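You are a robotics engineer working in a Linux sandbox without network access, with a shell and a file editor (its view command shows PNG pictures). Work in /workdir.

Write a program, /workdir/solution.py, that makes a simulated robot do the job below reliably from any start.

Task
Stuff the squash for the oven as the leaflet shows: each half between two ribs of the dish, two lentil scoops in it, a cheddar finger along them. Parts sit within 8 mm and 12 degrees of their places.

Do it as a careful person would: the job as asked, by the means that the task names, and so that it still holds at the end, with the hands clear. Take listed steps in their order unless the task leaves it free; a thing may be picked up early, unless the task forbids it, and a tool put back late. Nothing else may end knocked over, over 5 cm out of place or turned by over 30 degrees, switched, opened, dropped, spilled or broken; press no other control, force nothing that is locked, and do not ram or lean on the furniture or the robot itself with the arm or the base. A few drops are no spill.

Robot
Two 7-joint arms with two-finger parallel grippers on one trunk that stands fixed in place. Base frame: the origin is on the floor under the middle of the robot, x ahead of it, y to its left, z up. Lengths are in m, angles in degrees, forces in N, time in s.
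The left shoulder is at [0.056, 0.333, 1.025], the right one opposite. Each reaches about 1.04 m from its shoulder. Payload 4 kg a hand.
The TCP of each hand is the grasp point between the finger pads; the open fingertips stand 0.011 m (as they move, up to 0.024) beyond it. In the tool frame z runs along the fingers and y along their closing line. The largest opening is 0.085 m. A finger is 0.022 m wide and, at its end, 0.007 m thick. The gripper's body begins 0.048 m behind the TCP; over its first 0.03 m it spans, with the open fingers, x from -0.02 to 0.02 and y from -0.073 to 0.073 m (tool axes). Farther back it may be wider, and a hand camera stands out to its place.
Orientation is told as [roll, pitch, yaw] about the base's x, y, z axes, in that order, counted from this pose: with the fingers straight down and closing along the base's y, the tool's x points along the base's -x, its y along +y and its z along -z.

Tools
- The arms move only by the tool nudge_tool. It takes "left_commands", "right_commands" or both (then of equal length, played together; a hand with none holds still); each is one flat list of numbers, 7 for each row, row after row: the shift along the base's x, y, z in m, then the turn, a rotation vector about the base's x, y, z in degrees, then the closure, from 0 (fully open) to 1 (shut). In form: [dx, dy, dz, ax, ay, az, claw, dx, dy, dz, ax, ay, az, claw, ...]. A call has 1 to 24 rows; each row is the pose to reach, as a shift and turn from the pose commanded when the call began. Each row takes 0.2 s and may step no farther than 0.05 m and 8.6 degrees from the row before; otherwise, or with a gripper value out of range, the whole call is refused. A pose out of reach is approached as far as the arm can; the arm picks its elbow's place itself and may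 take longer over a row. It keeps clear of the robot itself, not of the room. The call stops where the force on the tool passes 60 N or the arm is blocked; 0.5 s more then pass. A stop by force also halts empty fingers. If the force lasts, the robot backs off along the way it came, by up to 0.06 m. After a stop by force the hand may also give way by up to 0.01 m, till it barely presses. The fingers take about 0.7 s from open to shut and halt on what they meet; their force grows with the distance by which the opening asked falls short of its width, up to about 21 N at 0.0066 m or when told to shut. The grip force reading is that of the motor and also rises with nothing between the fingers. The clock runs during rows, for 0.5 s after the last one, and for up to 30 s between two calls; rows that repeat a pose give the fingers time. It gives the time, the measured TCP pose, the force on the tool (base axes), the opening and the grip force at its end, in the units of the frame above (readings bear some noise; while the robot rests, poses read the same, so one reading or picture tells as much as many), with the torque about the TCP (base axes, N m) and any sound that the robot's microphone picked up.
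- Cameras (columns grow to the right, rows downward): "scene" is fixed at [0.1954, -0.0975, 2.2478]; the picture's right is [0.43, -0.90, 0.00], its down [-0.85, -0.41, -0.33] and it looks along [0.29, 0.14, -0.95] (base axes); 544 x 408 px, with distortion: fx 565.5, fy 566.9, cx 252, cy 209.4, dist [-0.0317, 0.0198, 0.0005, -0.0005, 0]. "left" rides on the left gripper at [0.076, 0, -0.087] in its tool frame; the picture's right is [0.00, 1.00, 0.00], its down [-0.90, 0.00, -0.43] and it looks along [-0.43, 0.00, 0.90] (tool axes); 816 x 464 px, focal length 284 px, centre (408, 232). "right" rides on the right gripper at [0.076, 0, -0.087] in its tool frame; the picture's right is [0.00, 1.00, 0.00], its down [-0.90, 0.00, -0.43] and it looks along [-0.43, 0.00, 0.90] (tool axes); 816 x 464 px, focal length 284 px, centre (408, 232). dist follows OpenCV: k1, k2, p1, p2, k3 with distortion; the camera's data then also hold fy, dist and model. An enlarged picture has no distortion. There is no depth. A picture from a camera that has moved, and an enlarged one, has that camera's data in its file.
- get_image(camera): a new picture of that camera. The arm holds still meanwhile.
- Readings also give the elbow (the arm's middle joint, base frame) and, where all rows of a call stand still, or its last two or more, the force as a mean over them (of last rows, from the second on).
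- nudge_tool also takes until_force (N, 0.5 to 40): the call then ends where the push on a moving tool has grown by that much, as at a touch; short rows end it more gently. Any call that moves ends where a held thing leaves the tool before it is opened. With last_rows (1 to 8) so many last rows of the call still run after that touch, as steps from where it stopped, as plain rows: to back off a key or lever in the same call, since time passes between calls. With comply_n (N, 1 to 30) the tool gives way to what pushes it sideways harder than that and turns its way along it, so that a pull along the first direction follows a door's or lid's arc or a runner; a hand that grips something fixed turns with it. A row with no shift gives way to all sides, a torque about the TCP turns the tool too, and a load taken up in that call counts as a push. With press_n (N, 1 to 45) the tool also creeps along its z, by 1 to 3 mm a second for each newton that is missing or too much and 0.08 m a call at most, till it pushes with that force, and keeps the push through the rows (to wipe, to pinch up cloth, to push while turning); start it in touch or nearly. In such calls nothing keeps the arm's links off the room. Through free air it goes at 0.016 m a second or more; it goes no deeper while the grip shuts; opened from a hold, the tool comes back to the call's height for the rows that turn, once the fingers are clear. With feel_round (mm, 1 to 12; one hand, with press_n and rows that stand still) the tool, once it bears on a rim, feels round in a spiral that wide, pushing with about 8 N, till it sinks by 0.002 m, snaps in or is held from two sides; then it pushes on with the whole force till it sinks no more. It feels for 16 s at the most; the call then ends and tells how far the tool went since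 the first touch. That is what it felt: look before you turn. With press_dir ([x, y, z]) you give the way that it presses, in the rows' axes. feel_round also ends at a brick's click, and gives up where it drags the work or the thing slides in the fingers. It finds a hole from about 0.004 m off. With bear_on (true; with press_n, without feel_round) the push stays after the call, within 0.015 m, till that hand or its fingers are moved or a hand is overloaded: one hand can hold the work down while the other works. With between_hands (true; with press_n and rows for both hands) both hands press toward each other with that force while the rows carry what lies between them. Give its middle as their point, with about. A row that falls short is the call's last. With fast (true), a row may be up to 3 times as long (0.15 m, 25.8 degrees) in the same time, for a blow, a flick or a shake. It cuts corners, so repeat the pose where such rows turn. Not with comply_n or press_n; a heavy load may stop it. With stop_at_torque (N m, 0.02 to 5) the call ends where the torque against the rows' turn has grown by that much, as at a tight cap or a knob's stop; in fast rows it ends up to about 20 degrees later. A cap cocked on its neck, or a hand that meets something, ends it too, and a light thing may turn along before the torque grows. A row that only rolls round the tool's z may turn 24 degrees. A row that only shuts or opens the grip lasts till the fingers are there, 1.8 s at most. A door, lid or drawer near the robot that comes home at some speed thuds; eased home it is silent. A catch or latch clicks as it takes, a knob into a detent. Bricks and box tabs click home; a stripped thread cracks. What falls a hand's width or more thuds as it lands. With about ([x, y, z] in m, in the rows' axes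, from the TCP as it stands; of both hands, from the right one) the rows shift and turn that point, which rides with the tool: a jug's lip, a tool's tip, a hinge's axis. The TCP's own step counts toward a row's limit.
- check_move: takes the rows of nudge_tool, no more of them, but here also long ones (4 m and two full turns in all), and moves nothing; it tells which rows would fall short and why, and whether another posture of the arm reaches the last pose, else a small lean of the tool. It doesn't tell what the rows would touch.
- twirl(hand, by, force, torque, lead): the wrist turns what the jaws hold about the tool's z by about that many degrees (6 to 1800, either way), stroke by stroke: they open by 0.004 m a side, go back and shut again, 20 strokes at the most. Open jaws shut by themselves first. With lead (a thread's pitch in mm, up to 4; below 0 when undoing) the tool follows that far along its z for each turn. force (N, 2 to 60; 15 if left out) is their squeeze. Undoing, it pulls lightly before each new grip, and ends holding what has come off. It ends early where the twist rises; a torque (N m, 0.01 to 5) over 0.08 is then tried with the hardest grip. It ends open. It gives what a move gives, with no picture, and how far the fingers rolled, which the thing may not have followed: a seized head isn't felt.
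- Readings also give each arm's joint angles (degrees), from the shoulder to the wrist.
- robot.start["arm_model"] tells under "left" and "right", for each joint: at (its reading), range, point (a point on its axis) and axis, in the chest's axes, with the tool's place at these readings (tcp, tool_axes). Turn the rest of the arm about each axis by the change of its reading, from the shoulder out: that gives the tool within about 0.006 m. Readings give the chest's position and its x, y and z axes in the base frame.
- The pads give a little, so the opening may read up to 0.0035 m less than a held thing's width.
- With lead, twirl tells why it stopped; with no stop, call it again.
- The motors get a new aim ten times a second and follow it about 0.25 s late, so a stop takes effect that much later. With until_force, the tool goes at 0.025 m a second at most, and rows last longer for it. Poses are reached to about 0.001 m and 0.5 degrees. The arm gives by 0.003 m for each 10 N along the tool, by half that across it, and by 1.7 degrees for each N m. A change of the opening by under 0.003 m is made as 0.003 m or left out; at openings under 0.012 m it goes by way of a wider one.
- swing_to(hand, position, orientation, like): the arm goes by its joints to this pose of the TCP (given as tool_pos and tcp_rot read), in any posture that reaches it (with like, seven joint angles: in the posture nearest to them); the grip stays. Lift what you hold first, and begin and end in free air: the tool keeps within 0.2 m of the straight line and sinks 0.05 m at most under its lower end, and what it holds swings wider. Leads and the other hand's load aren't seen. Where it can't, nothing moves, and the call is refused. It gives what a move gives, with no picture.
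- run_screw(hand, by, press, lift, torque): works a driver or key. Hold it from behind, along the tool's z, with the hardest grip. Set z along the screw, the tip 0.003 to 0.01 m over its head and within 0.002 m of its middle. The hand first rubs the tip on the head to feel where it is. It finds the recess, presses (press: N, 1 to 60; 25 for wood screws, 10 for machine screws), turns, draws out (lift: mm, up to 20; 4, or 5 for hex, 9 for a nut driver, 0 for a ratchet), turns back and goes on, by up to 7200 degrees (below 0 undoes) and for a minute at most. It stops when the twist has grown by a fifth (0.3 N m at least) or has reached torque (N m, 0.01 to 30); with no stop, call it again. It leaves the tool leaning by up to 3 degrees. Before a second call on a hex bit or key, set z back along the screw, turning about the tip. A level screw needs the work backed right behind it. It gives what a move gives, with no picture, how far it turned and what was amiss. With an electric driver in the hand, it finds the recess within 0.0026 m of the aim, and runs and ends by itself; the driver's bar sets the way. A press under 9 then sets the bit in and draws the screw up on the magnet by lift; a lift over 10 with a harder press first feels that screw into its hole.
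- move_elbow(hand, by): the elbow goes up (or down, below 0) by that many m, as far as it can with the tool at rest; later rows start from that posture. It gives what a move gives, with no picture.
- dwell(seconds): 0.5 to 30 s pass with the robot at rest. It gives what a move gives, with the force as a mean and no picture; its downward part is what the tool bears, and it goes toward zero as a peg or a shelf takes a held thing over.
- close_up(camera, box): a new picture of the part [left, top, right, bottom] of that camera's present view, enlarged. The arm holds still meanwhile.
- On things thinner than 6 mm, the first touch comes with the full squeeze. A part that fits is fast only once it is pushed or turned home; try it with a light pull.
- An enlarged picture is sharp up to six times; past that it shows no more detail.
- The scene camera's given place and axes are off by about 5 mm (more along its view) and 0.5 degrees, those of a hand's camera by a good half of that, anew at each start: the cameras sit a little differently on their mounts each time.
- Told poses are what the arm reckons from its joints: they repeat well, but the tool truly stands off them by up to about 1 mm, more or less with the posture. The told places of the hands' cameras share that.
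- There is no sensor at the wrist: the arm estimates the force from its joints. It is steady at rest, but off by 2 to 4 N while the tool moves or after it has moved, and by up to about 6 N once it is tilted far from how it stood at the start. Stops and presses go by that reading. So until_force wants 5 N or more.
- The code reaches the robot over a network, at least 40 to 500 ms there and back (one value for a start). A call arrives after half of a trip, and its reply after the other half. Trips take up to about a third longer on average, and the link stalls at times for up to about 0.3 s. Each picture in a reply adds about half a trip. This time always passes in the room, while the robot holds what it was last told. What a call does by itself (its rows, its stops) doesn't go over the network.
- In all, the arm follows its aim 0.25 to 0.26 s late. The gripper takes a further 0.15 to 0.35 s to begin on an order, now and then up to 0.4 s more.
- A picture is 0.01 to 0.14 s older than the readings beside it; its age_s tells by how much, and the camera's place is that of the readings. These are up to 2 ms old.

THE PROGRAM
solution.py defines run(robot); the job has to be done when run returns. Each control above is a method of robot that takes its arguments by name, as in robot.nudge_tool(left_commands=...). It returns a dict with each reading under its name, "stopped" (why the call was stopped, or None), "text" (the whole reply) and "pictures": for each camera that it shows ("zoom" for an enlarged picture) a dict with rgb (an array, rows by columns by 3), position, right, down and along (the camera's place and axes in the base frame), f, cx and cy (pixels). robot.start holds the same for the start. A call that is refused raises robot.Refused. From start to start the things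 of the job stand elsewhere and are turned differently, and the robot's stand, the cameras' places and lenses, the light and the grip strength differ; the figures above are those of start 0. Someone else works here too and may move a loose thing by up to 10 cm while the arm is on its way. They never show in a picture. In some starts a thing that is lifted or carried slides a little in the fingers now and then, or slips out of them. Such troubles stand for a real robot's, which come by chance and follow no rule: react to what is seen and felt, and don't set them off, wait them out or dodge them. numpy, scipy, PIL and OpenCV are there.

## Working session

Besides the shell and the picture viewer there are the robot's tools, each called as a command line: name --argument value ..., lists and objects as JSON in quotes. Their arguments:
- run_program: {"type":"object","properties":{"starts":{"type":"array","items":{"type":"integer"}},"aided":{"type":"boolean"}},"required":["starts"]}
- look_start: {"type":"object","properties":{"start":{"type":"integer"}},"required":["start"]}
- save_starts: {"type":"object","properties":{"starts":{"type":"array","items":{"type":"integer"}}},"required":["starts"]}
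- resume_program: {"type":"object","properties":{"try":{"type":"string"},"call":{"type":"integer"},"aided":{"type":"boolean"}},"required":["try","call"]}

Start 0 reads:
time: 0.0
left_tool_pos: [0.4421, 0.3164, 1.064]
left_tcp_rot: [-0.1, 0.0, 0.0]
left_wrist_force: [0.0, 0.0, 0.0]
left_wrist_torque: [0.0, 0.0, 0.0]
left_finger_gap: 0.0851
left_finger_force: 0.0
left_joint angles: [-49.8, 39.7, -95.1, 90.2, 39.5, 93.0, 135.7]
left_elbow: [0.221, 0.5401, 1.3529]
right_tool_pos: [0.4536, -0.594, 1.0693]
right_tcp_rot: [0.0, 0.1, 0.0]
right_wrist_force: [0.0, 0.0, 0.0]
right_wrist_torque: [0.0, 0.0, 0.0]
right_finger_gap: 0.0851
right_finger_force: 0.0
right_joint angles: [-11.3, 24.6, 36.5, 74.6, -14.3, 85.4, -133.6]
right_elbow: [0.2339, -0.372, 1.406]
chest position: [0.0001, -0.0, 1.0247]
chest axes: [[1.0, -0.0002, 0.0], [0.0002, 1.0, 0.0], [0.0, 0.0, 1.0]]
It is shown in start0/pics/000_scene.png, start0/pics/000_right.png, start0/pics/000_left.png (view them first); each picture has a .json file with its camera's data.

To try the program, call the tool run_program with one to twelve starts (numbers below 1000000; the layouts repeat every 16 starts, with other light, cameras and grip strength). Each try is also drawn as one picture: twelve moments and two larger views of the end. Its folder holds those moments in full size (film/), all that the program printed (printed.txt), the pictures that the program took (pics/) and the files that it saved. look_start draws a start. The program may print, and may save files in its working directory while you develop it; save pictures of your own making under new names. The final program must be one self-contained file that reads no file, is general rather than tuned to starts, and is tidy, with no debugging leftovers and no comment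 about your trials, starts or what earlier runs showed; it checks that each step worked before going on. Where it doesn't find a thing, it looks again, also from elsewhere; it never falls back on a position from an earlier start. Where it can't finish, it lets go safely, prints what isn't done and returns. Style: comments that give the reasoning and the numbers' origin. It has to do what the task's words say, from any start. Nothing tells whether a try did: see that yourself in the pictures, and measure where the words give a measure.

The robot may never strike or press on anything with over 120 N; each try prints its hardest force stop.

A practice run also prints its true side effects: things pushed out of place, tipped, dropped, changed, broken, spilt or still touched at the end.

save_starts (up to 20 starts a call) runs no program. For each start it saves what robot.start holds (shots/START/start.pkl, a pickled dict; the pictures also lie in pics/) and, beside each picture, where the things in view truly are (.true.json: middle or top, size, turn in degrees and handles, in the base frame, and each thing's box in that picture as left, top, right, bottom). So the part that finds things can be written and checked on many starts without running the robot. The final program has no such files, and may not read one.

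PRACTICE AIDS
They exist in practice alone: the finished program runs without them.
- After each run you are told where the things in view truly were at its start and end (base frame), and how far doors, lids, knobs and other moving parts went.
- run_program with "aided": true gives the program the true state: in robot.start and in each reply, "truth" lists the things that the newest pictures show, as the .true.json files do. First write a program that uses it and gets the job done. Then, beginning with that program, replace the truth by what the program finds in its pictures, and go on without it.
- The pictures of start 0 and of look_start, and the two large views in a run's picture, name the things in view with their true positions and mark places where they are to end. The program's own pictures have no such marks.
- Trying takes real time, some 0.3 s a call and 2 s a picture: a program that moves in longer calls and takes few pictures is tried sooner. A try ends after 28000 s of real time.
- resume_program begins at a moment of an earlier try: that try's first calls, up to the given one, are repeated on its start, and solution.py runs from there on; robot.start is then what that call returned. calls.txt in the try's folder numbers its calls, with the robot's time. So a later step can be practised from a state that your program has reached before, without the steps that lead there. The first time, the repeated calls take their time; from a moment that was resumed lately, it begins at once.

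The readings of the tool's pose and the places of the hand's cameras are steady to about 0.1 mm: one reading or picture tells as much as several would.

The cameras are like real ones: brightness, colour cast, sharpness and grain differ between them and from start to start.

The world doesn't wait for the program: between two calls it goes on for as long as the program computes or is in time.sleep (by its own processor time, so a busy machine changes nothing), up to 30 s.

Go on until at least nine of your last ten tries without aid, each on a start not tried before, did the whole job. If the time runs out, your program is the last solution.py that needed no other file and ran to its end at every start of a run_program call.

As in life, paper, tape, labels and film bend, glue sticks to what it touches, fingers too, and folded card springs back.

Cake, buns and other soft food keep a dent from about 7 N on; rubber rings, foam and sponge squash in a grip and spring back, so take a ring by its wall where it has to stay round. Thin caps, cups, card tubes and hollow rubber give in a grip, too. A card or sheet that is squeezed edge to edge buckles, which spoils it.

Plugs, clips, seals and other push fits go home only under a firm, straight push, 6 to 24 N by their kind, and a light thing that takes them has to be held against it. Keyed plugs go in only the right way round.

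```bash
cd /workdir && ls -laR . | head -50 && cat start0/pics/*.json && nproc && free -g && python3 -V && pip list 2>/dev/null | head -50
```

```text
.:
total 16
drwxr-xr-x  4 agent agent 4096 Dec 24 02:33 .
drwxr-xr-x 22 root  root  4096 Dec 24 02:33 ..
drwxr-xr-x  2 agent agent 4096 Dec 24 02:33 pics
drwxr-xr-x  3 agent agent 4096 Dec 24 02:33 start0

./pics:
total 8
drwxr-xr-x 2 agent agent 4096 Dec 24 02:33 .
drwxr-xr-x 4 agent agent 4096 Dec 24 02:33 ..

./start0:
total 12
drwxr-xr-x 3 agent agent 4096 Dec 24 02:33 .
drwxr-xr-x 4 agent agent 4096 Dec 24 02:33 ..
drwxr-xr-x 2 agent agent 4096 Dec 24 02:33 pics

./start0/pics:
total 1392
drwxr-xr-x 2 agent agent   4096 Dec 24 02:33 .
drwxr-xr-x 3 agent agent   4096 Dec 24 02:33 ..
-rw-r--r-- 1 agent agent    196 Jan  1  1970 000_left.json
-rw-r--r-- 1 agent agent 515406 Jan  1  1970 000_left.png
-rw-r--r-- 1 agent agent    196 Jan  1  1970 000_right.json
-rw-r--r-- 1 agent agent 534484 Jan  1  1970 000_right.png
-rw-r--r-- 1 agent agent    277 Jan  1  1970 000_scene.json
-rw-r--r-- 1 agent agent 349375 Jan  1  1970 000_scene.png
{"position": [0.3665, 0.3177, 1.1501], "right": [-0.0017, 1.0, -0.0017], "down": [0.9027, 0.0023, 0.4303], "along": [0.4303, -0.0008, -0.9027], "f": 284.2, "cx": 408.0, "cy": 232.0, "age_s": 0.05}{"position": [0.3782, -0.5939, 1.1556], "right": [-0.0006, 1.0, 0.0003], "down": [0.9034, 0.0005, 0.4287], "along": [0.4287, 0.0005, -0.9034], "f": 284.2, "cx": 408.0, "cy": 232.0, "age_s": 0.039}{"position": [0.1954, -0.0975, 2.2478], "right": [0.433, -0.9014, 0.0], "down": [-0.8521, -0.4093, -0.3263], "along": [0.2941, 0.1413, -0.9453], "f": 565.5, "cx": 252.0, "cy": 209.4, "fy": 566.9, "dist": [-0.0317, 0.0198, 0.0005, -0.0005, 0], "model": "radial", "age_s": 0.097}2
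               total        used        free      shared  buff/cache   available
Mem:               3           0           3           0           0           3
Swap:              0           0           0
Python 3.13.15
```

View /workdir/start0/pics/000_scene.png

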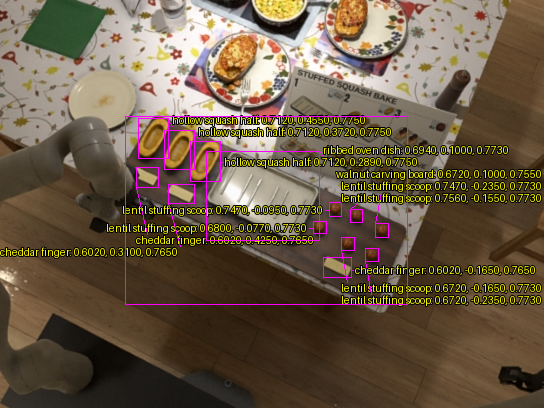

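View /workdir/start0/pics/000_right.png

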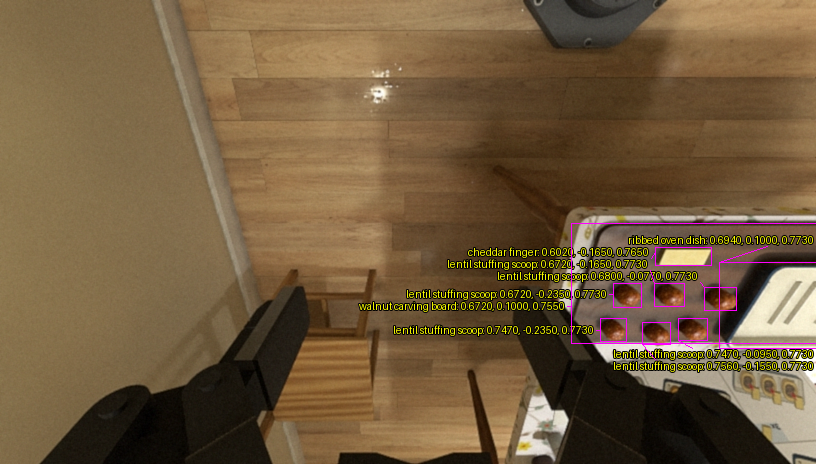

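View /workdir/start0/pics/000_left.png

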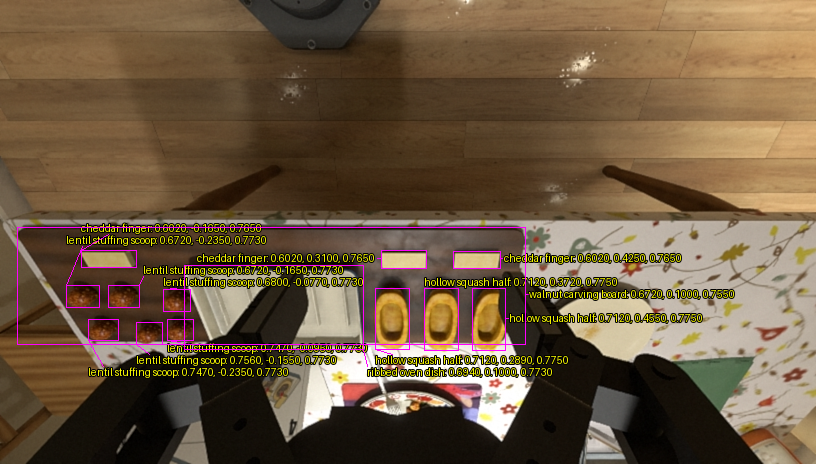

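save_starts --starts '[0,1,2,3,4,5,6,7,8,9,10,11,12,13,14,15]'

```text
shots/0: start.pkl, pics/000_scene.true.json, pics/000_right.true.json, pics/000_left.true.json
shots/1: start.pkl, pics/000_scene.true.json, pics/000_right.true.json, pics/000_left.true.json
shots/2: start.pkl, pics/000_scene.true.json, pics/000_right.true.json, pics/000_left.true.json
shots/3: start.pkl, pics/000_scene.true.json, pics/000_right.true.json, pics/000_left.true.json
shots/4: start.pkl, pics/000_scene.true.json, pics/000_right.true.json, pics/000_left.true.json
shots/5: start.pkl, pics/000_scene.true.json, pics/000_right.true.json, pics/000_left.true.json
shots/6: start.pkl, pics/000_scene.true.json, pics/000_right.true.json, pics/000_left.true.json
shots/7: start.pkl, pics/000_scene.true.json, pics/000_right.true.json, pics/000_left.true.json
shots/8: start.pkl, pics/000_scene.true.json, pics/000_right.true.json, pics/000_left.true.json
shots/9: start.pkl, pics/000_scene.true.json, pics/000_right.true.json, pics/000_left.true.json
shots/10: start.pkl, pics/000_scene.true.json, pics/000_right.true.json, pics/000_left.true.json
shots/11: start.pkl, pics/000_scene.true.json, pics/000_right.true.json, pics/000_left.true.json
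shots/12: start.pkl, pics/000_scene.true.json, pics/000_right.true.json, pics/000_left.true.json
shots/13: start.pkl, pics/000_scene.true.json, pics/000_right.true.json, pics/000_left.true.json
shots/14: start.pkl, pics/000_scene.true.json, pics/000_right.true.json, pics/000_left.true.json
shots/15: start.pkl, pics/000_scene.true.json, pics/000_right.true.json, pics/000_left.true.json
```

```bash
cd /workdir && ls shots/0 shots/0/pics && cat shots/0/pics/000_scene.true.json && python3 -c "
import pickle
s=pickle.load(open('shots/0/start.pkl','rb'))
for k,v in s.items():
    if k=='pictures':
        for c,p in v.items():
            print(c,{a:(b if a!='rgb' else b.shape) for a,b in p.items()})
    else: print(k,repr(v))
"; python3 -c "
import numpy, scipy, cv2, PIL; print(numpy.__version__, scipy.__version__, cv2.__version__, PIL.__version__)
import matplotlib"
```

```text
shots/0:
pics
start.pkl

shots/0/pics:
000_left.json
000_left.png
000_left.true.json
000_right.json
000_right.png
000_right.true.json
000_scene.json
000_scene.png
000_scene.true.json
{"time_s": 0.0, "things": [{"name": "hollow squash half", "centre": [0.712, 0.455, 0.775], "size": [0.056, 0.125, 0.031], "yaw": -90.0, "tilt": 0, "foot_top_z": [0.76, 0.791], "box": [138, 118, 168, 158]}, {"name": "lentil stuffing scoop", "centre": [0.747, -0.095, 0.773], "size": [0.032, 0.032, 0.027], "yaw": -90.0, "tilt": 0, "foot_top_z": [0.76, 0.787], "box": [329, 202, 341, 216]}, {"name": "lentil stuffing scoop", "centre": [0.68, -0.077, 0.773], "size": [0.032, 0.032, 0.027], "yaw": -76.0, "tilt": 0, "foot_top_z": [0.76, 0.787], "box": [313, 221, 326, 233]}, {"name": "cheddar finger", "centre": [0.602, 0.425, 0.765], "size": [0.028, 0.07, 0.01], "yaw": 0.0, "tilt": 0, "foot_top_z": [0.76, 0.77], "box": [136, 167,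 158, 187]}, {"name": "hollow squash half", "centre": [0.712, 0.372, 0.775], "size": [0.056, 0.125, 0.031], "yaw": -90.0, "tilt": 0, "foot_top_z": [0.76, 0.791], "box": [164, 130, 194, 169]}, {"name": "lentil stuffing scoop", "centre": [0.756, -0.155, 0.773], "size": [0.032, 0.032, 0.027], "yaw": -68.0, "tilt": 0, "foot_top_z": [0.76, 0.787], "box": [350, 209, 362, 222]}, {"name": "lentil stuffing scoop", "centre": [0.672, -0.165, 0.773], "size": [0.032, 0.032, 0.027], "yaw": -90.0, "tilt": 0, "foot_top_z": [0.76, 0.787], "box": [341, 237, 354, 250]}, {"name": "cheddar finger", "centre": [0.602, 0.31, 0.765], "size": [0.028, 0.07, 0.01], "yaw": 0.0, "tilt": 0, "foot_top_z": [0.76, 0.77], "box": [168, 184, 194, 203]}, {"name": "hollow squash half", "centre": [0.712, 0.289, 0.775], "size": [0.056, 0.125, 0.031], "yaw": -90.0, "tilt": 0, "foot_top_z": [0.76, 0.791], "box": [190, 141, 220, 181]}, {"name": "lentil stuffing scoop", "centre": [0.747, -0.235, 0.773], "size": [0.032, 0.032, 0.027], "yaw": -90.0, "tilt": 0, "foot_top_z": [0.76, 0.787], "box": [375, 223, 388, 237]}, {"name": "lentil stuffing scoop", "centre": [0.672, -0.235, 0.773], "size": [0.032, 0.032, 0.027], "yaw": -90.0, "tilt": 0, "foot_top_z": [0.76, 0.787], "box": [365, 248, 378, 261]}, {"name": "cheddar finger", "centre": [0.602, -0.165, 0.765], "size": [0.028, 0.07, 0.01], "yaw": 0.0, "tilt": 0, "foot_top_z": [0.76, 0.77], "box": [323, 257, 351, 277]}, {"name": "walnut carving board", "centre": [0.672, 0.1, 0.755], "size": [0.8, 0.24, 0.01], "yaw": -90.0, "tilt": 0, "foot_top_z": [0.75, 0.76], "box": [125, 116, 407, 304]}, {"name": "ribbed oven dish", "centre": [0.694, 0.1, 0.773], "size": [0.274, 0.17, 0.026], "yaw": -90.0, "tilt": 0, "foot_top_z": [0.76, 0.786], "box": [206, 151, 319, 240]}]}stopped None
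text 'time: 0.0\nleft_tool_pos: [0.4421, 0.3164, 1.064]\nleft_tcp_rot: [-0.1, 0.0, 0.0]\nleft_wrist_force: [0.0, 0.0, 0.0]\nleft_wrist_torque: [0.0, 0.0, 0.0]\nleft_finger_gap: 0.0851\nleft_finger_force: 0.0\nleft_joint angles: [-49.8, 39.7, -95.1, 90.2, 39.5, 93.0, 135.7]\nleft_elbow: [0.221, 0.5401, 1.3529]\nright_tool_pos: [0.4536, -0.594, 1.0693]\nright_tcp_rot: [0.0, 0.1, 0.0]\nright_wrist_force: [0.0, 0.0, 0.0]\nright_wrist_torque: [0.0, 0.0, 0.0]\nright_finger_gap: 0.0851\nright_finger_force: 0.0\nright_joint angles: [-11.3, 24.6, 36.5, 74.6, -14.3, 85.4, -133.6]\nright_elbow: [0.2339, -0.372, 1.406]\nchest position: [0.0001, -0.0, 1.0247]\nchest axes: [[1.0, -0.0002, 0.0], [0.0002, 1.0, 0.0], [0.0, 0.0, 1.0]]'
time 0.0
left_tool_pos [0.4421, 0.3164, 1.064]
left_tcp_rot [-0.1, 0.0, 0.0]
left_wrist_force [0.0, 0.0, 0.0]
left_wrist_torque [0.0, 0.0, 0.0]
left_finger_gap 0.0851
left_finger_force 0.0
left_joint angles [-49.8, 39.7, -95.1, 90.2, 39.5, 93.0, 135.7]
left_elbow [0.221, 0.5401, 1.3529]
right_tool_pos [0.4536, -0.594, 1.0693]
right_tcp_rot [0.0, 0.1, 0.0]
right_wrist_force [0.0, 0.0, 0.0]
right_wrist_torque [0.0, 0.0, 0.0]
right_finger_gap 0.0851
right_finger_force 0.0
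right_joint angles [-11.3, 24.6, 36.5, 74.6, -14.3, 85.4, -133.6]
right_elbow [0.2339, -0.372, 1.406]
chest position [0.0001, -0.0, 1.0247]
chest axes [[1.0, -0.0002, 0.0], [0.0002, 1.0, 0.0], [0.0, 0.0, 1.0]]
scene {'position': array([ 0.1954, -0.0975,  2.2478]), 'right': array([ 0.433 , -0.9014,  0.    ]), 'down': array([-0.8521, -0.4093, -0.3263]), 'along': array([ 0.2941,  0.1413, -0.9453]), 'f': 565.5, 'cx': 252.0, 'cy': 209.4, 'fy': 566.9, 'dist': array([-0.0317,  0.0198,  0.0005, -0.0005,  0.    ]), 'model': 'radial', 'age_s': 0.097, 'rgb': (408, 544, 3)}
right {'position': array([ 0.3782, -0.5939,  1.1556]), 'right': array([-6.e-04,  1.e+00,  3.e-04]), 'down': array([9.034e-01, 5.000e-04, 4.287e-01]), 'along': array([ 4.287e-01,  5.000e-04, -9.034e-01]), 'f': 284.2, 'cx': 408.0, 'cy': 232.0, 'age_s': 0.039, 'rgb': (464, 816, 3)}
left {'position': array([0.3665, 0.3177, 1.1501]), 'right': array([-0.0017,  1.    , -0.0017]), 'down': array([0.9027, 0.0023, 0.4303]), 'along': array([ 4.303e-01, -8.000e-04, -9.027e-01]), 'f': 284.2, 'cx': 408.0, 'cy': 232.0, 'age_s': 0.05, 'rgb': (464, 816, 3)}
arm_model {'left': {'at': [-49.83, 39.7, -95.11, 90.21, 39.53, 93.01, 135.72], 'range': [[-175.0, 175.0], [-126.0, 126.0], [-175.0, 175.0], [2.0, 145.0], [-175.0, 175.0], [-117.0, 117.0], [-175.0, 175.0]], 'point': [[0.06, 0.33, -0.1284], [0.0559, 0.3335, 0.0], [0.1377, 0.4403, 0.1619], [0.2208, 0.5396, 0.3278], [0.3663, 0.391, 0.3431], [0.442, 0.3171, 0.3488], [0.4419, 0.3167, 0.1814]], 'axis': [[0.0, 0.0, -1.0], [-0.7641, 0.6451, 0.0], [0.412, 0.4881, 0.7694], [0.5624, 0.5281, -0.6362], [0.7153, -0.6967, 0.054], [0.6977, 0.7164, -0.0008], [0.0005, -0.0016, -1.0]], 'slides': [False, False, False, False, False, False, False], 'tcp': [0.442, 0.3164, 0.0393], 'tool_axes': [[-1.0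, -0.0005, -0.0005], [-0.0005, 1.0, -0.0016], [0.0005, -0.0016, -1.0]]}, 'right': {'at': [-11.34, 24.56, 36.46, 74.61, -14.31, 85.41, -133.6], 'range': [[-175.0, 175.0], [-126.0, 126.0], [-175.0, 175.0], [2.0, 145.0], [-175.0, 175.0], [-117.0, 117.0], [-175.0, 175.0]], 'point': [[0.06, -0.33, -0.1284], [0.0589, -0.3353, 0.0], [0.1434, -0.3587, 0.1913], [0.2336, -0.3716, 0.3811], [0.3812, -0.5177, 0.3627], [0.4541, -0.5941, 0.3541], [0.454, -0.5939, 0.1866]], 'axis': [[0.0, 0.0, 1.0], [0.1966, 0.9805, 0.0], [-0.4076, 0.0817, -0.9095], [0.688, 0.6823, -0.247], [-0.687, 0.7221, 0.081], [0.7244, 0.6893, -0.0006], [0.0011, -0.0002, 1.0]], 'slides': [False, False, False, False, False, False, False], 'tcp': [0.4539, -0.5939, 0.0446], 'tool_axes': [[-1.0, 0.0005, 0.0011], [0.0005, 1.0, 0.0002], [-0.0011, 0.0002, -1.0]]}}
2.3.5 1.16.1 4.12.0 12.3.0Traceback (most recent call last):
  File "<string>", line 3, in <module>
    import matplotlib
ModuleNotFoundError: No module named 'matplotlib'
```

```bash
cd /workdir && python3 -c "
import pickle, json, numpy as np
from PIL import Image
ims=[]
for i in range(16):
    s=pickle.load(open(f'shots/{i}/start.pkl','rb'))
    t=json.load(open(f'shots/{i}/pics/000_scene.true.json'))['things']
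    print('---',i,s['left_tool_pos'],s['right_tool_pos'],s['left_tcp_rot'],s['right_tcp_rot'],s['chest position'],s['pictures']['scene']['position'],s['pictures']['scene']['rgb'].shape,s['pictures']['left']['rgb'].shape,s['pictures']['left']['f'])
    for th in sorted(t,key=lambda a:a['name']):
        print('   ',th['name'][:14],th['centre'],th['size'],th['yaw'])
    ims.append(s['pictures']['scene']['rgb'])
for k in range(2):
    a=ims[k*8:k*8+8]
    a.append(np.zeros_like(a[0]))
    Image.fromarray(np.vstack([np.hstack(a[j*3:j*3+3]) for j in range(3)])).save(f'/tmp/m{k}.png')
"
```

```text
--- 0 [0.4421, 0.3164, 1.064] [0.4536, -0.594, 1.0693] [-0.1, 0.0, 0.0] [0.0, 0.1, 0.0] [0.0001, -0.0, 1.0247] [ 0.1954 -0.0975  2.2478] (408, 544, 3) (464, 816, 3) 284.2
    cheddar finger [0.602, 0.425, 0.765] [0.028, 0.07, 0.01] 0.0
    cheddar finger [0.602, 0.31, 0.765] [0.028, 0.07, 0.01] 0.0
    cheddar finger [0.602, -0.165, 0.765] [0.028, 0.07, 0.01] 0.0
    hollow squash  [0.712, 0.455, 0.775] [0.056, 0.125, 0.031] -90.0
    hollow squash  [0.712, 0.372, 0.775] [0.056, 0.125, 0.031] -90.0
    hollow squash  [0.712, 0.289, 0.775] [0.056, 0.125, 0.031] -90.0
    lentil stuffin [0.747, -0.095, 0.773] [0.032, 0.032, 0.027] -90.0
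    lentil stuffin [0.68, -0.077, 0.773] [0.032, 0.032, 0.027] -76.0
    lentil stuffin [0.756, -0.155, 0.773] [0.032, 0.032, 0.027] -68.0
    lentil stuffin [0.672, -0.165, 0.773] [0.032, 0.032, 0.027] -90.0
    lentil stuffin [0.747, -0.235, 0.773] [0.032, 0.032, 0.027] -90.0
    lentil stuffin [0.672, -0.235, 0.773] [0.032, 0.032, 0.027] -90.0
    ribbed oven di [0.694, 0.1, 0.773] [0.274, 0.17, 0.026] -90.0
    walnut carving [0.672, 0.1, 0.755] [0.8, 0.24, 0.01] -90.0
--- 1 [0.4286, 0.1654, 1.0813] [0.5396, -0.3194, 1.0026] [-0.1, -0.1, 0.1] [0.0, -0.1, 0.0] [0.0, -0.0001, 1.0248] [ 0.2939 -0.0376  1.7961] (408, 544, 3) (464, 816, 3) 284.2
    cheddar finger [0.602, 0.225, 0.765] [0.028, 0.07, 0.01] 0.0
    cheddar finger [0.589, 0.104, 0.765] [0.028, 0.07, 0.01] -114.0
    cheddar finger [0.602, -0.365, 0.765] [0.028, 0.07, 0.01] 0.0
    hollow squash  [0.712, 0.255, 0.775] [0.056, 0.125, 0.031] -90.0
    hollow squash  [0.712, 0.172, 0.775] [0.056, 0.125, 0.031] -90.0
    hollow squash  [0.712, 0.089, 0.775] [0.056, 0.125, 0.031] -90.0
    lentil stuffin [0.747, -0.295, 0.773] [0.032, 0.032, 0.027] -90.0
    lentil stuffin [0.66, -0.308, 0.773] [0.032, 0.032, 0.027] 34.0
    lentil stuffin [0.754, -0.346, 0.773] [0.032, 0.032, 0.027] 129.0
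    lentil stuffin [0.672, -0.365, 0.773] [0.032, 0.032, 0.027] -90.0
    lentil stuffin [0.735, -0.429, 0.773] [0.032, 0.032, 0.027] -157.0
    lentil stuffin [0.672, -0.435, 0.773] [0.032, 0.032, 0.027] -90.0
    ribbed oven di [0.694, -0.1, 0.773] [0.274, 0.17, 0.026] -90.0
    squash leaflet [0.943, -0.29, 0.883] [0.42, 0.193, 0.265] -85.0
    walnut carving [0.672, -0.1, 0.755] [0.8, 0.24, 0.01] -90.0
--- 2 [0.4263, 0.1726, 1.0855] [0.4969, -0.2202, 0.997] [0.1, 0.0, -0.1] [0.0, 0.0, 0.0] [-0.0002, -0.0001, 1.0249] [0.1676 1.0349 1.5275] (408, 544, 3) (464, 816, 3) 284.2
    cheddar finger [0.552, 0.325, 0.765] [0.028, 0.07, 0.01] 0.0
    cheddar finger [0.552, 0.21, 0.765] [0.028, 0.07, 0.01] 0.0
    cheddar finger [0.552, -0.265, 0.765] [0.028, 0.07, 0.01] 0.0
    hollow squash  [0.662, 0.355, 0.775] [0.056, 0.125, 0.031] -90.0
    hollow squash  [0.662, 0.272, 0.775] [0.056, 0.125, 0.031] -90.0
    hollow squash  [0.662, 0.189, 0.775] [0.056, 0.125, 0.031] -90.0
    lentil stuffin [0.703, -0.214, 0.773] [0.032, 0.032, 0.027] 85.0
    lentil stuffin [0.622, -0.195, 0.773] [0.032, 0.032, 0.027] -90.0
    lentil stuffin [0.697, -0.265, 0.773] [0.032, 0.032, 0.027] -90.0
    lentil stuffin [0.622, -0.265, 0.773] [0.032, 0.032, 0.027] -90.0
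    lentil stuffin [0.697, -0.335, 0.773] [0.032, 0.032, 0.027] -90.0
    lentil stuffin [0.622, -0.335, 0.773] [0.032, 0.032, 0.027] -90.0
    ribbed oven di [0.644, 0.0, 0.773] [0.274, 0.17, 0.026] -90.0
    squash leaflet [0.864, -0.166, 0.883] [0.42, 0.193, 0.265] -90.0
    walnut carving [0.622, 0.0, 0.755] [0.8, 0.24, 0.01] -90.0
--- 3 [0.5012, 0.2109, 1.0129] [0.4361, -0.1447, 1.1041] [-0.1, 0.0, 0.1] [0.0, 0.0, 0.1] [0.0, 0.0, 1.0248] [ 0.322  -0.2302  1.7832] (408, 544, 3) (464, 816, 3) 284.2
    cheddar finger [0.485, 0.319, 0.765] [0.028, 0.07, 0.01] -4.0
    cheddar finger [0.49, 0.22, 0.765] [0.028, 0.07, 0.01] -38.0
    cheddar finger [0.5, -0.278, 0.765] [0.028, 0.07, 0.01] 167.0
    cream side pla [0.598, 0.543, 0.76] [0.2, 0.197, 0.02] 0.0
    dinner fork [0.805, 0.167, 0.772] [0.2, 0.026, 0.014] 19.0
    hollow squash  [0.612, 0.355, 0.775] [0.056, 0.125, 0.031] -90.0
    hollow squash  [0.612, 0.272, 0.775] [0.056, 0.125, 0.031] -90.0
    hollow squash  [0.612, 0.189, 0.775] [0.056, 0.125, 0.031] -90.0
    lentil stuffin [0.647, -0.195, 0.773] [0.032, 0.032, 0.027] -90.0
    lentil stuffin [0.572, -0.195, 0.773] [0.032, 0.032, 0.027] -90.0
    lentil stuffin [0.647, -0.265, 0.773] [0.032, 0.032, 0.027] -90.0
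    lentil stuffin [0.572, -0.265, 0.773] [0.032, 0.032, 0.027] -90.0
    lentil stuffin [0.647, -0.335, 0.773] [0.032, 0.032, 0.027] -90.0
    lentil stuffin [0.561, -0.326, 0.773] [0.032, 0.032, 0.027] 115.0
    ribbed oven di [0.594, 0.0, 0.773] [0.274, 0.17, 0.026] -90.0
    walnut carving [0.572, 0.0, 0.755] [0.8, 0.24, 0.01] -90.0
--- 4 [0.4831, 0.2489, 1.0009] [0.445, -0.1165, 1.0598] [0.0, -0.1, 0.0] [0.0, 0.0, 0.0] [-0.0001, 0.0001, 1.0248] [0.3784 0.897  1.1641] (408, 544, 3) (464, 816, 3) 284.2
    cheddar finger [0.552, 0.375, 0.765] [0.028, 0.07, 0.01] 0.0
    cheddar finger [0.552, 0.26, 0.765] [0.028, 0.07, 0.01] 0.0
    cheddar finger [0.532, -0.224, 0.765] [0.028, 0.07, 0.01] -67.0
    dinner fork [0.855, 0.217, 0.772] [0.2, 0.026, 0.014] 19.0
    hollow squash  [0.662, 0.405, 0.775] [0.056, 0.125, 0.031] -90.0
    hollow squash  [0.662, 0.322, 0.775] [0.056, 0.125, 0.031] -90.0
    hollow squash  [0.662, 0.239, 0.775] [0.056, 0.125, 0.031] -90.0
    lentil stuffin [0.697, -0.145, 0.773] [0.032, 0.032, 0.027] -90.0
    lentil stuffin [0.622, -0.145, 0.773] [0.032, 0.032, 0.027] -90.0
    lentil stuffin [0.697, -0.215, 0.773] [0.032, 0.032, 0.027] -90.0
    lentil stuffin [0.622, -0.215, 0.773] [0.032, 0.032, 0.027] -90.0
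    lentil stuffin [0.697, -0.285, 0.773] [0.032, 0.032, 0.027] -90.0
    lentil stuffin [0.622, -0.285, 0.773] [0.032, 0.032, 0.027] -90.0
    ribbed oven di [0.644, 0.05, 0.773] [0.274, 0.17, 0.026] -90.0
    walnut carving [0.622, 0.05, 0.755] [0.8, 0.24, 0.01] -90.0
--- 5 [0.5068, 0.1965, 1.0449] [0.2778, -0.599, 1.0887] [0.0, 0.0, 0.0] [0.0, 0.0, 0.0] [-0.0002, 0.0001, 1.0248] [ 0.3911 -0.7011  1.7549] (408, 544, 3) (464, 816, 3) 284.2
    cheddar finger [0.583, 0.217, 0.765] [0.028, 0.07, 0.01] 161.0
    cheddar finger [0.588, 0.11, 0.765] [0.028, 0.07, 0.01] -89.0
    cheddar finger [0.602, -0.365, 0.765] [0.028, 0.07, 0.01] 0.0
    hollow squash  [0.712, 0.255, 0.775] [0.056, 0.125, 0.031] -90.0
    hollow squash  [0.712, 0.172, 0.775] [0.056, 0.125, 0.031] -90.0
    hollow squash  [0.712, 0.089, 0.775] [0.056, 0.125, 0.031] -90.0
    lentil stuffin [0.747, -0.295, 0.773] [0.032, 0.032, 0.027] -90.0
    lentil stuffin [0.666, -0.309, 0.773] [0.032, 0.032, 0.027] -96.0
    lentil stuffin [0.747, -0.365, 0.773] [0.032, 0.032, 0.027] -90.0
    lentil stuffin [0.672, -0.365, 0.773] [0.032, 0.032, 0.027] -90.0
    lentil stuffin [0.747, -0.435, 0.773] [0.032, 0.032, 0.027] -90.0
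    lentil stuffin [0.672, -0.435, 0.773] [0.032, 0.032, 0.027] -90.0
    ribbed oven di [0.694, -0.1, 0.773] [0.274, 0.17, 0.026] -90.0
    walnut carving [0.672, -0.1, 0.755] [0.8, 0.24, 0.01] -90.0
--- 6 [0.4288, 0.1657, 1.0793] [0.4702, -0.2724, 1.0506] [0.0, 0.0, 0.0] [0.1, 0.0, -0.1] [-0.0, 0.0002, 1.0249] [0.4342 0.1261 1.7906] (408, 544, 3) (464, 816, 3) 284.2
    cheddar finger [0.589, 0.263, 0.765] [0.028, 0.07, 0.01] 38.0
    cheddar finger [0.602, 0.16, 0.765] [0.028, 0.07, 0.01] 0.0
    cheddar finger [0.597, -0.297, 0.765] [0.028, 0.07, 0.01] -86.0
    hollow squash  [0.712, 0.305, 0.775] [0.056, 0.125, 0.031] -90.0
    hollow squash  [0.712, 0.222, 0.775] [0.056, 0.125, 0.031] -90.0
    hollow squash  [0.712, 0.139, 0.775] [0.056, 0.125, 0.031] -90.0
    lentil stuffin [0.747, -0.245, 0.773] [0.032, 0.032, 0.027] -90.0
    lentil stuffin [0.672, -0.245, 0.773] [0.032, 0.032, 0.027] -90.0
    lentil stuffin [0.747, -0.315, 0.773] [0.032, 0.032, 0.027] -90.0
    lentil stuffin [0.672, -0.315, 0.773] [0.032, 0.032, 0.027] -90.0
    lentil stuffin [0.747, -0.385, 0.773] [0.032, 0.032, 0.027] -90.0
    lentil stuffin [0.672, -0.385, 0.773] [0.032, 0.032, 0.027] -90.0
    ribbed oven di [0.694, -0.05, 0.773] [0.274, 0.17, 0.026] -90.0
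    walnut carving [0.672, -0.05, 0.755] [0.8, 0.24, 0.01] -90.0
--- 7 [0.5284, 0.2864, 1.0013] [0.4332, -0.1546, 1.0952] [0.0, 0.0, -0.1] [0.0, 0.0, -0.1] [-0.0001, 0.0002, 1.0248] [0.076  0.4595 1.5788] (408, 544, 3) (464, 816, 3) 284.2
    cheddar finger [0.502, 0.325, 0.765] [0.028, 0.07, 0.01] 0.0
    cheddar finger [0.502, 0.21, 0.765] [0.028, 0.07, 0.01] 0.0
    cheddar finger [0.502, -0.265, 0.765] [0.028, 0.07, 0.01] 0.0
    cream side pla [0.708, 0.535, 0.76] [0.2, 0.197, 0.02] -7.0
    dinner fork [0.805, 0.167, 0.772] [0.2, 0.026, 0.014] 19.0
    hollow squash  [0.612, 0.355, 0.775] [0.056, 0.125, 0.031] -90.0
    hollow squash  [0.612, 0.272, 0.775] [0.056, 0.125, 0.031] -90.0
    hollow squash  [0.612, 0.189, 0.775] [0.056, 0.125, 0.031] -90.0
    lentil stuffin [0.647, -0.195, 0.773] [0.032, 0.032, 0.027] -90.0
    lentil stuffin [0.572, -0.195, 0.773] [0.032, 0.032, 0.027] -90.0
    lentil stuffin [0.647, -0.265, 0.773] [0.032, 0.032, 0.027] -90.0
    lentil stuffin [0.558, -0.277, 0.773] [0.032, 0.032, 0.027] 59.0
    lentil stuffin [0.66, -0.32, 0.773] [0.032, 0.032, 0.027] 106.0
    lentil stuffin [0.572, -0.335, 0.773] [0.032, 0.032, 0.027] -90.0
    ribbed oven di [0.594, 0.0, 0.773] [0.274, 0.17, 0.026] -90.0
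    walnut carving [0.572, 0.0, 0.755] [0.8, 0.24, 0.01] -90.0
--- 8 [0.4616, 0.2874, 1.0308] [0.4347, -0.1503, 1.0665] [0.0, -0.1, 0.0] [0.0, -0.1, 0.0] [-0.0, -0.0, 1.0249] [ 0.4306 -0.6039  1.5102] (408, 544, 3) (464, 816, 3) 284.2
    cheddar finger [0.537, 0.359, 0.765] [0.028, 0.07, 0.01] 56.0
    cheddar finger [0.552, 0.26, 0.765] [0.028, 0.07, 0.01] 0.0
    cheddar finger [0.552, -0.215, 0.765] [0.028, 0.07, 0.01] 0.0
    hollow squash  [0.662, 0.405, 0.775] [0.056, 0.125, 0.031] -90.0
    hollow squash  [0.662, 0.322, 0.775] [0.056, 0.125, 0.031] -90.0
    hollow squash  [0.662, 0.239, 0.775] [0.056, 0.125, 0.031] -90.0
    lentil stuffin [0.697, -0.145, 0.773] [0.032, 0.032, 0.027] -90.0
    lentil stuffin [0.622, -0.145, 0.773] [0.032, 0.032, 0.027] -90.0
    lentil stuffin [0.684, -0.215, 0.773] [0.032, 0.032, 0.027] -159.0
    lentil stuffin [0.622, -0.215, 0.773] [0.032, 0.032, 0.027] -90.0
    lentil stuffin [0.697, -0.285, 0.773] [0.032, 0.032, 0.027] -90.0
    lentil stuffin [0.622, -0.285, 0.773] [0.032, 0.032, 0.027] -90.0
    ribbed oven di [0.644, 0.05, 0.773] [0.274, 0.17, 0.026] -90.0
    walnut carving [0.622, 0.05, 0.755] [0.8, 0.24, 0.01] -90.0
--- 9 [0.4225, 0.1819, 1.0713] [0.5206, -0.157, 1.0014] [0.0, 0.0, 0.0] [0.0, 0.1, -0.2] [0.0, -0.0, 1.0248] [ 0.2875 -0.7771  1.1134] (408, 544, 3) (464, 816, 3) 284.2
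    cheddar finger [0.552, 0.375, 0.765] [0.028, 0.07, 0.01] 0.0
    cheddar finger [0.566, 0.244, 0.765] [0.028, 0.07, 0.01] -10.0
    cheddar finger [0.552, -0.215, 0.765] [0.028, 0.07, 0.01] 0.0
    hollow squash  [0.662, 0.405, 0.775] [0.056, 0.125, 0.031] -90.0
    hollow squash  [0.662, 0.322, 0.775] [0.056, 0.125, 0.031] -90.0
    hollow squash  [0.662, 0.239, 0.775] [0.056, 0.125, 0.031] -90.0
    lentil stuffin [0.689, -0.152, 0.773] [0.032, 0.032, 0.027] 116.0
    lentil stuffin [0.633, -0.157, 0.773] [0.032, 0.032, 0.027] -67.0
    lentil stuffin [0.697, -0.215, 0.773] [0.032, 0.032, 0.027] -90.0
    lentil stuffin [0.635, -0.21, 0.773] [0.032, 0.032, 0.027] -7.0
    lentil stuffin [0.697, -0.285, 0.773] [0.032, 0.032, 0.027] -90.0
    lentil stuffin [0.622, -0.285, 0.773] [0.032, 0.032, 0.027] -90.0
    ribbed oven di [0.644, 0.05, 0.773] [0.274, 0.17, 0.026] -90.0
    squash leaflet [0.886, -0.144, 0.883] [0.42, 0.193, 0.265] -91.0
    walnut carving [0.622, 0.05, 0.755] [0.8, 0.24, 0.01] -90.0
--- 10 [0.497, 0.2207, 1.0319] [0.5282, -0.1259, 1.0168] [0.0, 0.0, 0.1] [0.0, 0.0, 0.0] [-0.0, 0.0001, 1.0249] [ 0.4705 -0.684   1.3965] (408, 544, 3) (464, 816, 3) 284.2
    cheddar finger [0.602, 0.375, 0.765] [0.028, 0.07, 0.01] 0.0
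    cheddar finger [0.602, 0.26, 0.765] [0.028, 0.07, 0.01] 0.0
    cheddar finger [0.593, -0.217, 0.765] [0.028, 0.07, 0.01] -161.0
    hollow squash  [0.712, 0.405, 0.775] [0.056, 0.125, 0.031] -90.0
    hollow squash  [0.712, 0.322, 0.775] [0.056, 0.125, 0.031] -90.0
    hollow squash  [0.712, 0.239, 0.775] [0.056, 0.125, 0.031] -90.0
    lentil stuffin [0.747, -0.145, 0.773] [0.032, 0.032, 0.027] -90.0
    lentil stuffin [0.672, -0.145, 0.773] [0.032, 0.032, 0.027] -90.0
    lentil stuffin [0.747, -0.215, 0.773] [0.032, 0.032, 0.027] -90.0
    lentil stuffin [0.672, -0.215, 0.773] [0.032, 0.032, 0.027] -90.0
    lentil stuffin [0.734, -0.269, 0.773] [0.032, 0.032, 0.027] -128.0
    lentil stuffin [0.672, -0.285, 0.773] [0.032, 0.032, 0.027] -90.0
    ribbed oven di [0.694, 0.05, 0.773] [0.274, 0.17, 0.026] -90.0
    squash leaflet [0.928, -0.121, 0.883] [0.42, 0.193, 0.265] -89.0
    walnut carving [0.672, 0.05, 0.755] [0.8, 0.24, 0.01] -90.0
--- 11 [0.4508, 0.0898, 1.0604] [0.4546, -0.298, 1.0562] [0.0, 0.0, 0.0] [0.0, -0.1, -0.1] [0.0, 0.0001, 1.0248] [-0.0027 -1.0269  2.1969] (408, 544, 3) (464, 816, 3) 284.2
    cheddar finger [0.502, 0.225, 0.765] [0.028, 0.07, 0.01] 0.0
    cheddar finger [0.502, 0.11, 0.765] [0.028, 0.07, 0.01] 0.0
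    cheddar finger [0.502, -0.365, 0.765] [0.028, 0.07, 0.01] 0.0
    hollow squash  [0.612, 0.255, 0.775] [0.056, 0.125, 0.031] -90.0
    hollow squash  [0.612, 0.172, 0.775] [0.056, 0.125, 0.031] -90.0
    hollow squash  [0.612, 0.089, 0.775] [0.056, 0.125, 0.031] -90.0
    lentil stuffin [0.647, -0.295, 0.773] [0.032, 0.032, 0.027] -90.0
    lentil stuffin [0.555, -0.308, 0.773] [0.032, 0.032, 0.027] 147.0
    lentil stuffin [0.647, -0.365, 0.773] [0.032, 0.032, 0.027] -90.0
    lentil stuffin [0.572, -0.365, 0.773] [0.032, 0.032, 0.027] -90.0
    lentil stuffin [0.647, -0.435, 0.773] [0.032, 0.032, 0.027] -90.0
    lentil stuffin [0.567, -0.45, 0.773] [0.032, 0.032, 0.027] 6.0
    ribbed oven di [0.594, -0.1, 0.773] [0.274, 0.17, 0.026] -90.0
    squash leaflet [0.835, -0.285, 0.883] [0.42, 0.193, 0.265] -88.0
    walnut carving [0.572, -0.1, 0.755] [0.8, 0.24, 0.01] -90.0
--- 12 [0.4986, 0.2163, 1.0399] [0.4237, -0.1787, 1.0815] [0.1, 0.0, 0.0] [0.0, -0.1, 0.0] [0.0001, 0.0001, 1.0248] [ 0.1628 -0.3372  2.0789] (408, 544, 3) (464, 816, 3) 284.2
    cheddar finger [0.552, 0.275, 0.765] [0.028, 0.07, 0.01] 0.0
    cheddar finger [0.552, 0.16, 0.765] [0.028, 0.07, 0.01] 0.0
    cheddar finger [0.552, -0.315, 0.765] [0.028, 0.07, 0.01] 0.0
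    hollow squash  [0.662, 0.305, 0.775] [0.056, 0.125, 0.031] -90.0
    hollow squash  [0.662, 0.222, 0.775] [0.056, 0.125, 0.031] -90.0
    hollow squash  [0.662, 0.139, 0.775] [0.056, 0.125, 0.031] -90.0
    lentil stuffin [0.697, -0.245, 0.773] [0.032, 0.032, 0.027] -90.0
    lentil stuffin [0.622, -0.245, 0.773] [0.032, 0.032, 0.027] -90.0
    lentil stuffin [0.697, -0.315, 0.773] [0.032, 0.032, 0.027] -90.0
    lentil stuffin [0.613, -0.305, 0.773] [0.032, 0.032, 0.027] 131.0
    lentil stuffin [0.697, -0.385, 0.773] [0.032, 0.032, 0.027] -90.0
    lentil stuffin [0.622, -0.385, 0.773] [0.032, 0.032, 0.027] -90.0
    ribbed oven di [0.644, -0.05, 0.773] [0.274, 0.17, 0.026] -90.0
    walnut carving [0.622, -0.05, 0.755] [0.8, 0.24, 0.01] -90.0
--- 13 [0.4877, 0.2385, 1.0692] [0.4474, -0.1066, 1.0498] [0.1, 0.1, -0.1] [0.0, 0.0, -0.1] [-0.0001, -0.0, 1.0248] [ 0.3617 -0.1923  1.769 ] (408, 544, 3) (464, 816, 3) 284.2
    cheddar finger [0.552, 0.375, 0.765] [0.028, 0.07, 0.01] 0.0
    cheddar finger [0.542, 0.274, 0.765] [0.028, 0.07, 0.01] 47.0
    cheddar finger [0.552, -0.215, 0.765] [0.028, 0.07, 0.01] 0.0
    hollow squash  [0.662, 0.405, 0.775] [0.056, 0.125, 0.031] -90.0
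    hollow squash  [0.662, 0.322, 0.775] [0.056, 0.125, 0.031] -90.0
    hollow squash  [0.662, 0.239, 0.775] [0.056, 0.125, 0.031] -90.0
    lentil stuffin [0.697, -0.145, 0.773] [0.032, 0.032, 0.027] -90.0
    lentil stuffin [0.622, -0.145, 0.773] [0.032, 0.032, 0.027] -90.0
    lentil stuffin [0.694, -0.198, 0.773] [0.032, 0.032, 0.027] -160.0
    lentil stuffin [0.622, -0.215, 0.773] [0.032, 0.032, 0.027] -90.0
    lentil stuffin [0.697, -0.285, 0.773] [0.032, 0.032, 0.027] -90.0
    lentil stuffin [0.62, -0.268, 0.773] [0.032, 0.032, 0.027] -62.0
    ribbed oven di [0.644, 0.05, 0.773] [0.274, 0.17, 0.026] -90.0
    walnut carving [0.622, 0.05, 0.755] [0.8, 0.24, 0.01] -90.0
--- 14 [0.4762, 0.2618, 1.0735] [0.5318, -0.1118, 1.0021] [0.0, -0.1, -0.1] [0.0, 0.0, 0.0] [-0.0001, 0.0001, 1.0248] [ 0.3838 -0.7019  1.3869] (408, 544, 3) (464, 816, 3) 284.2
    cheddar finger [0.502, 0.375, 0.765] [0.028, 0.07, 0.01] 0.0
    cheddar finger [0.502, 0.26, 0.765] [0.028, 0.07, 0.01] 0.0
    cheddar finger [0.502, -0.215, 0.765] [0.028, 0.07, 0.01] 0.0
    hollow squash  [0.612, 0.405, 0.775] [0.056, 0.125, 0.031] -90.0
    hollow squash  [0.612, 0.322, 0.775] [0.056, 0.125, 0.031] -90.0
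    hollow squash  [0.612, 0.239, 0.775] [0.056, 0.125, 0.031] -90.0
    lentil stuffin [0.647, -0.145, 0.773] [0.032, 0.032, 0.027] -90.0
    lentil stuffin [0.572, -0.145, 0.773] [0.032, 0.032, 0.027] -90.0
    lentil stuffin [0.643, -0.208, 0.773] [0.032, 0.032, 0.027] 106.0
    lentil stuffin [0.572, -0.215, 0.773] [0.032, 0.032, 0.027] -90.0
    lentil stuffin [0.647, -0.285, 0.773] [0.032, 0.032, 0.027] -90.0
    lentil stuffin [0.572, -0.285, 0.773] [0.032, 0.032, 0.027] -90.0
    ribbed oven di [0.594, 0.05, 0.773] [0.274, 0.17, 0.026] -90.0
    squash leaflet [0.825, -0.126, 0.883] [0.42, 0.193, 0.265] -86.0
    walnut carving [0.572, 0.05, 0.755] [0.8, 0.24, 0.01] -90.0
--- 15 [0.4337, 0.153, 1.0514] [0.4728, -0.2682, 1.0323] [0.0, 0.0, 0.0] [0.0, -0.1, 0.0] [0.0, 0.0, 1.0248] [0.4174 0.0368 1.7975] (408, 544, 3) (464, 816, 3) 284.2
    cheddar finger [0.602, 0.275, 0.765] [0.028, 0.07, 0.01] 0.0
    cheddar finger [0.602, 0.16, 0.765] [0.028, 0.07, 0.01] 0.0
    cheddar finger [0.602, -0.315, 0.765] [0.028, 0.07, 0.01] 0.0
    hollow squash  [0.712, 0.305, 0.775] [0.056, 0.125, 0.031] -90.0
    hollow squash  [0.712, 0.222, 0.775] [0.056, 0.125, 0.031] -90.0
    hollow squash  [0.712, 0.139, 0.775] [0.056, 0.125, 0.031] -90.0
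    lentil stuffin [0.747, -0.245, 0.773] [0.032, 0.032, 0.027] -90.0
    lentil stuffin [0.672, -0.245, 0.773] [0.032, 0.032, 0.027] -90.0
    lentil stuffin [0.747, -0.315, 0.773] [0.032, 0.032, 0.027] -90.0
    lentil stuffin [0.672, -0.315, 0.773] [0.032, 0.032, 0.027] -90.0
    lentil stuffin [0.766, -0.366, 0.773] [0.032, 0.032, 0.027] -53.0
    lentil stuffin [0.672, -0.385, 0.773] [0.032, 0.032, 0.027] -90.0
    ribbed oven di [0.694, -0.05, 0.773] [0.274, 0.17, 0.026] -90.0
    walnut carving [0.672, -0.05, 0.755] [0.8, 0.24, 0.01] -90.0
```

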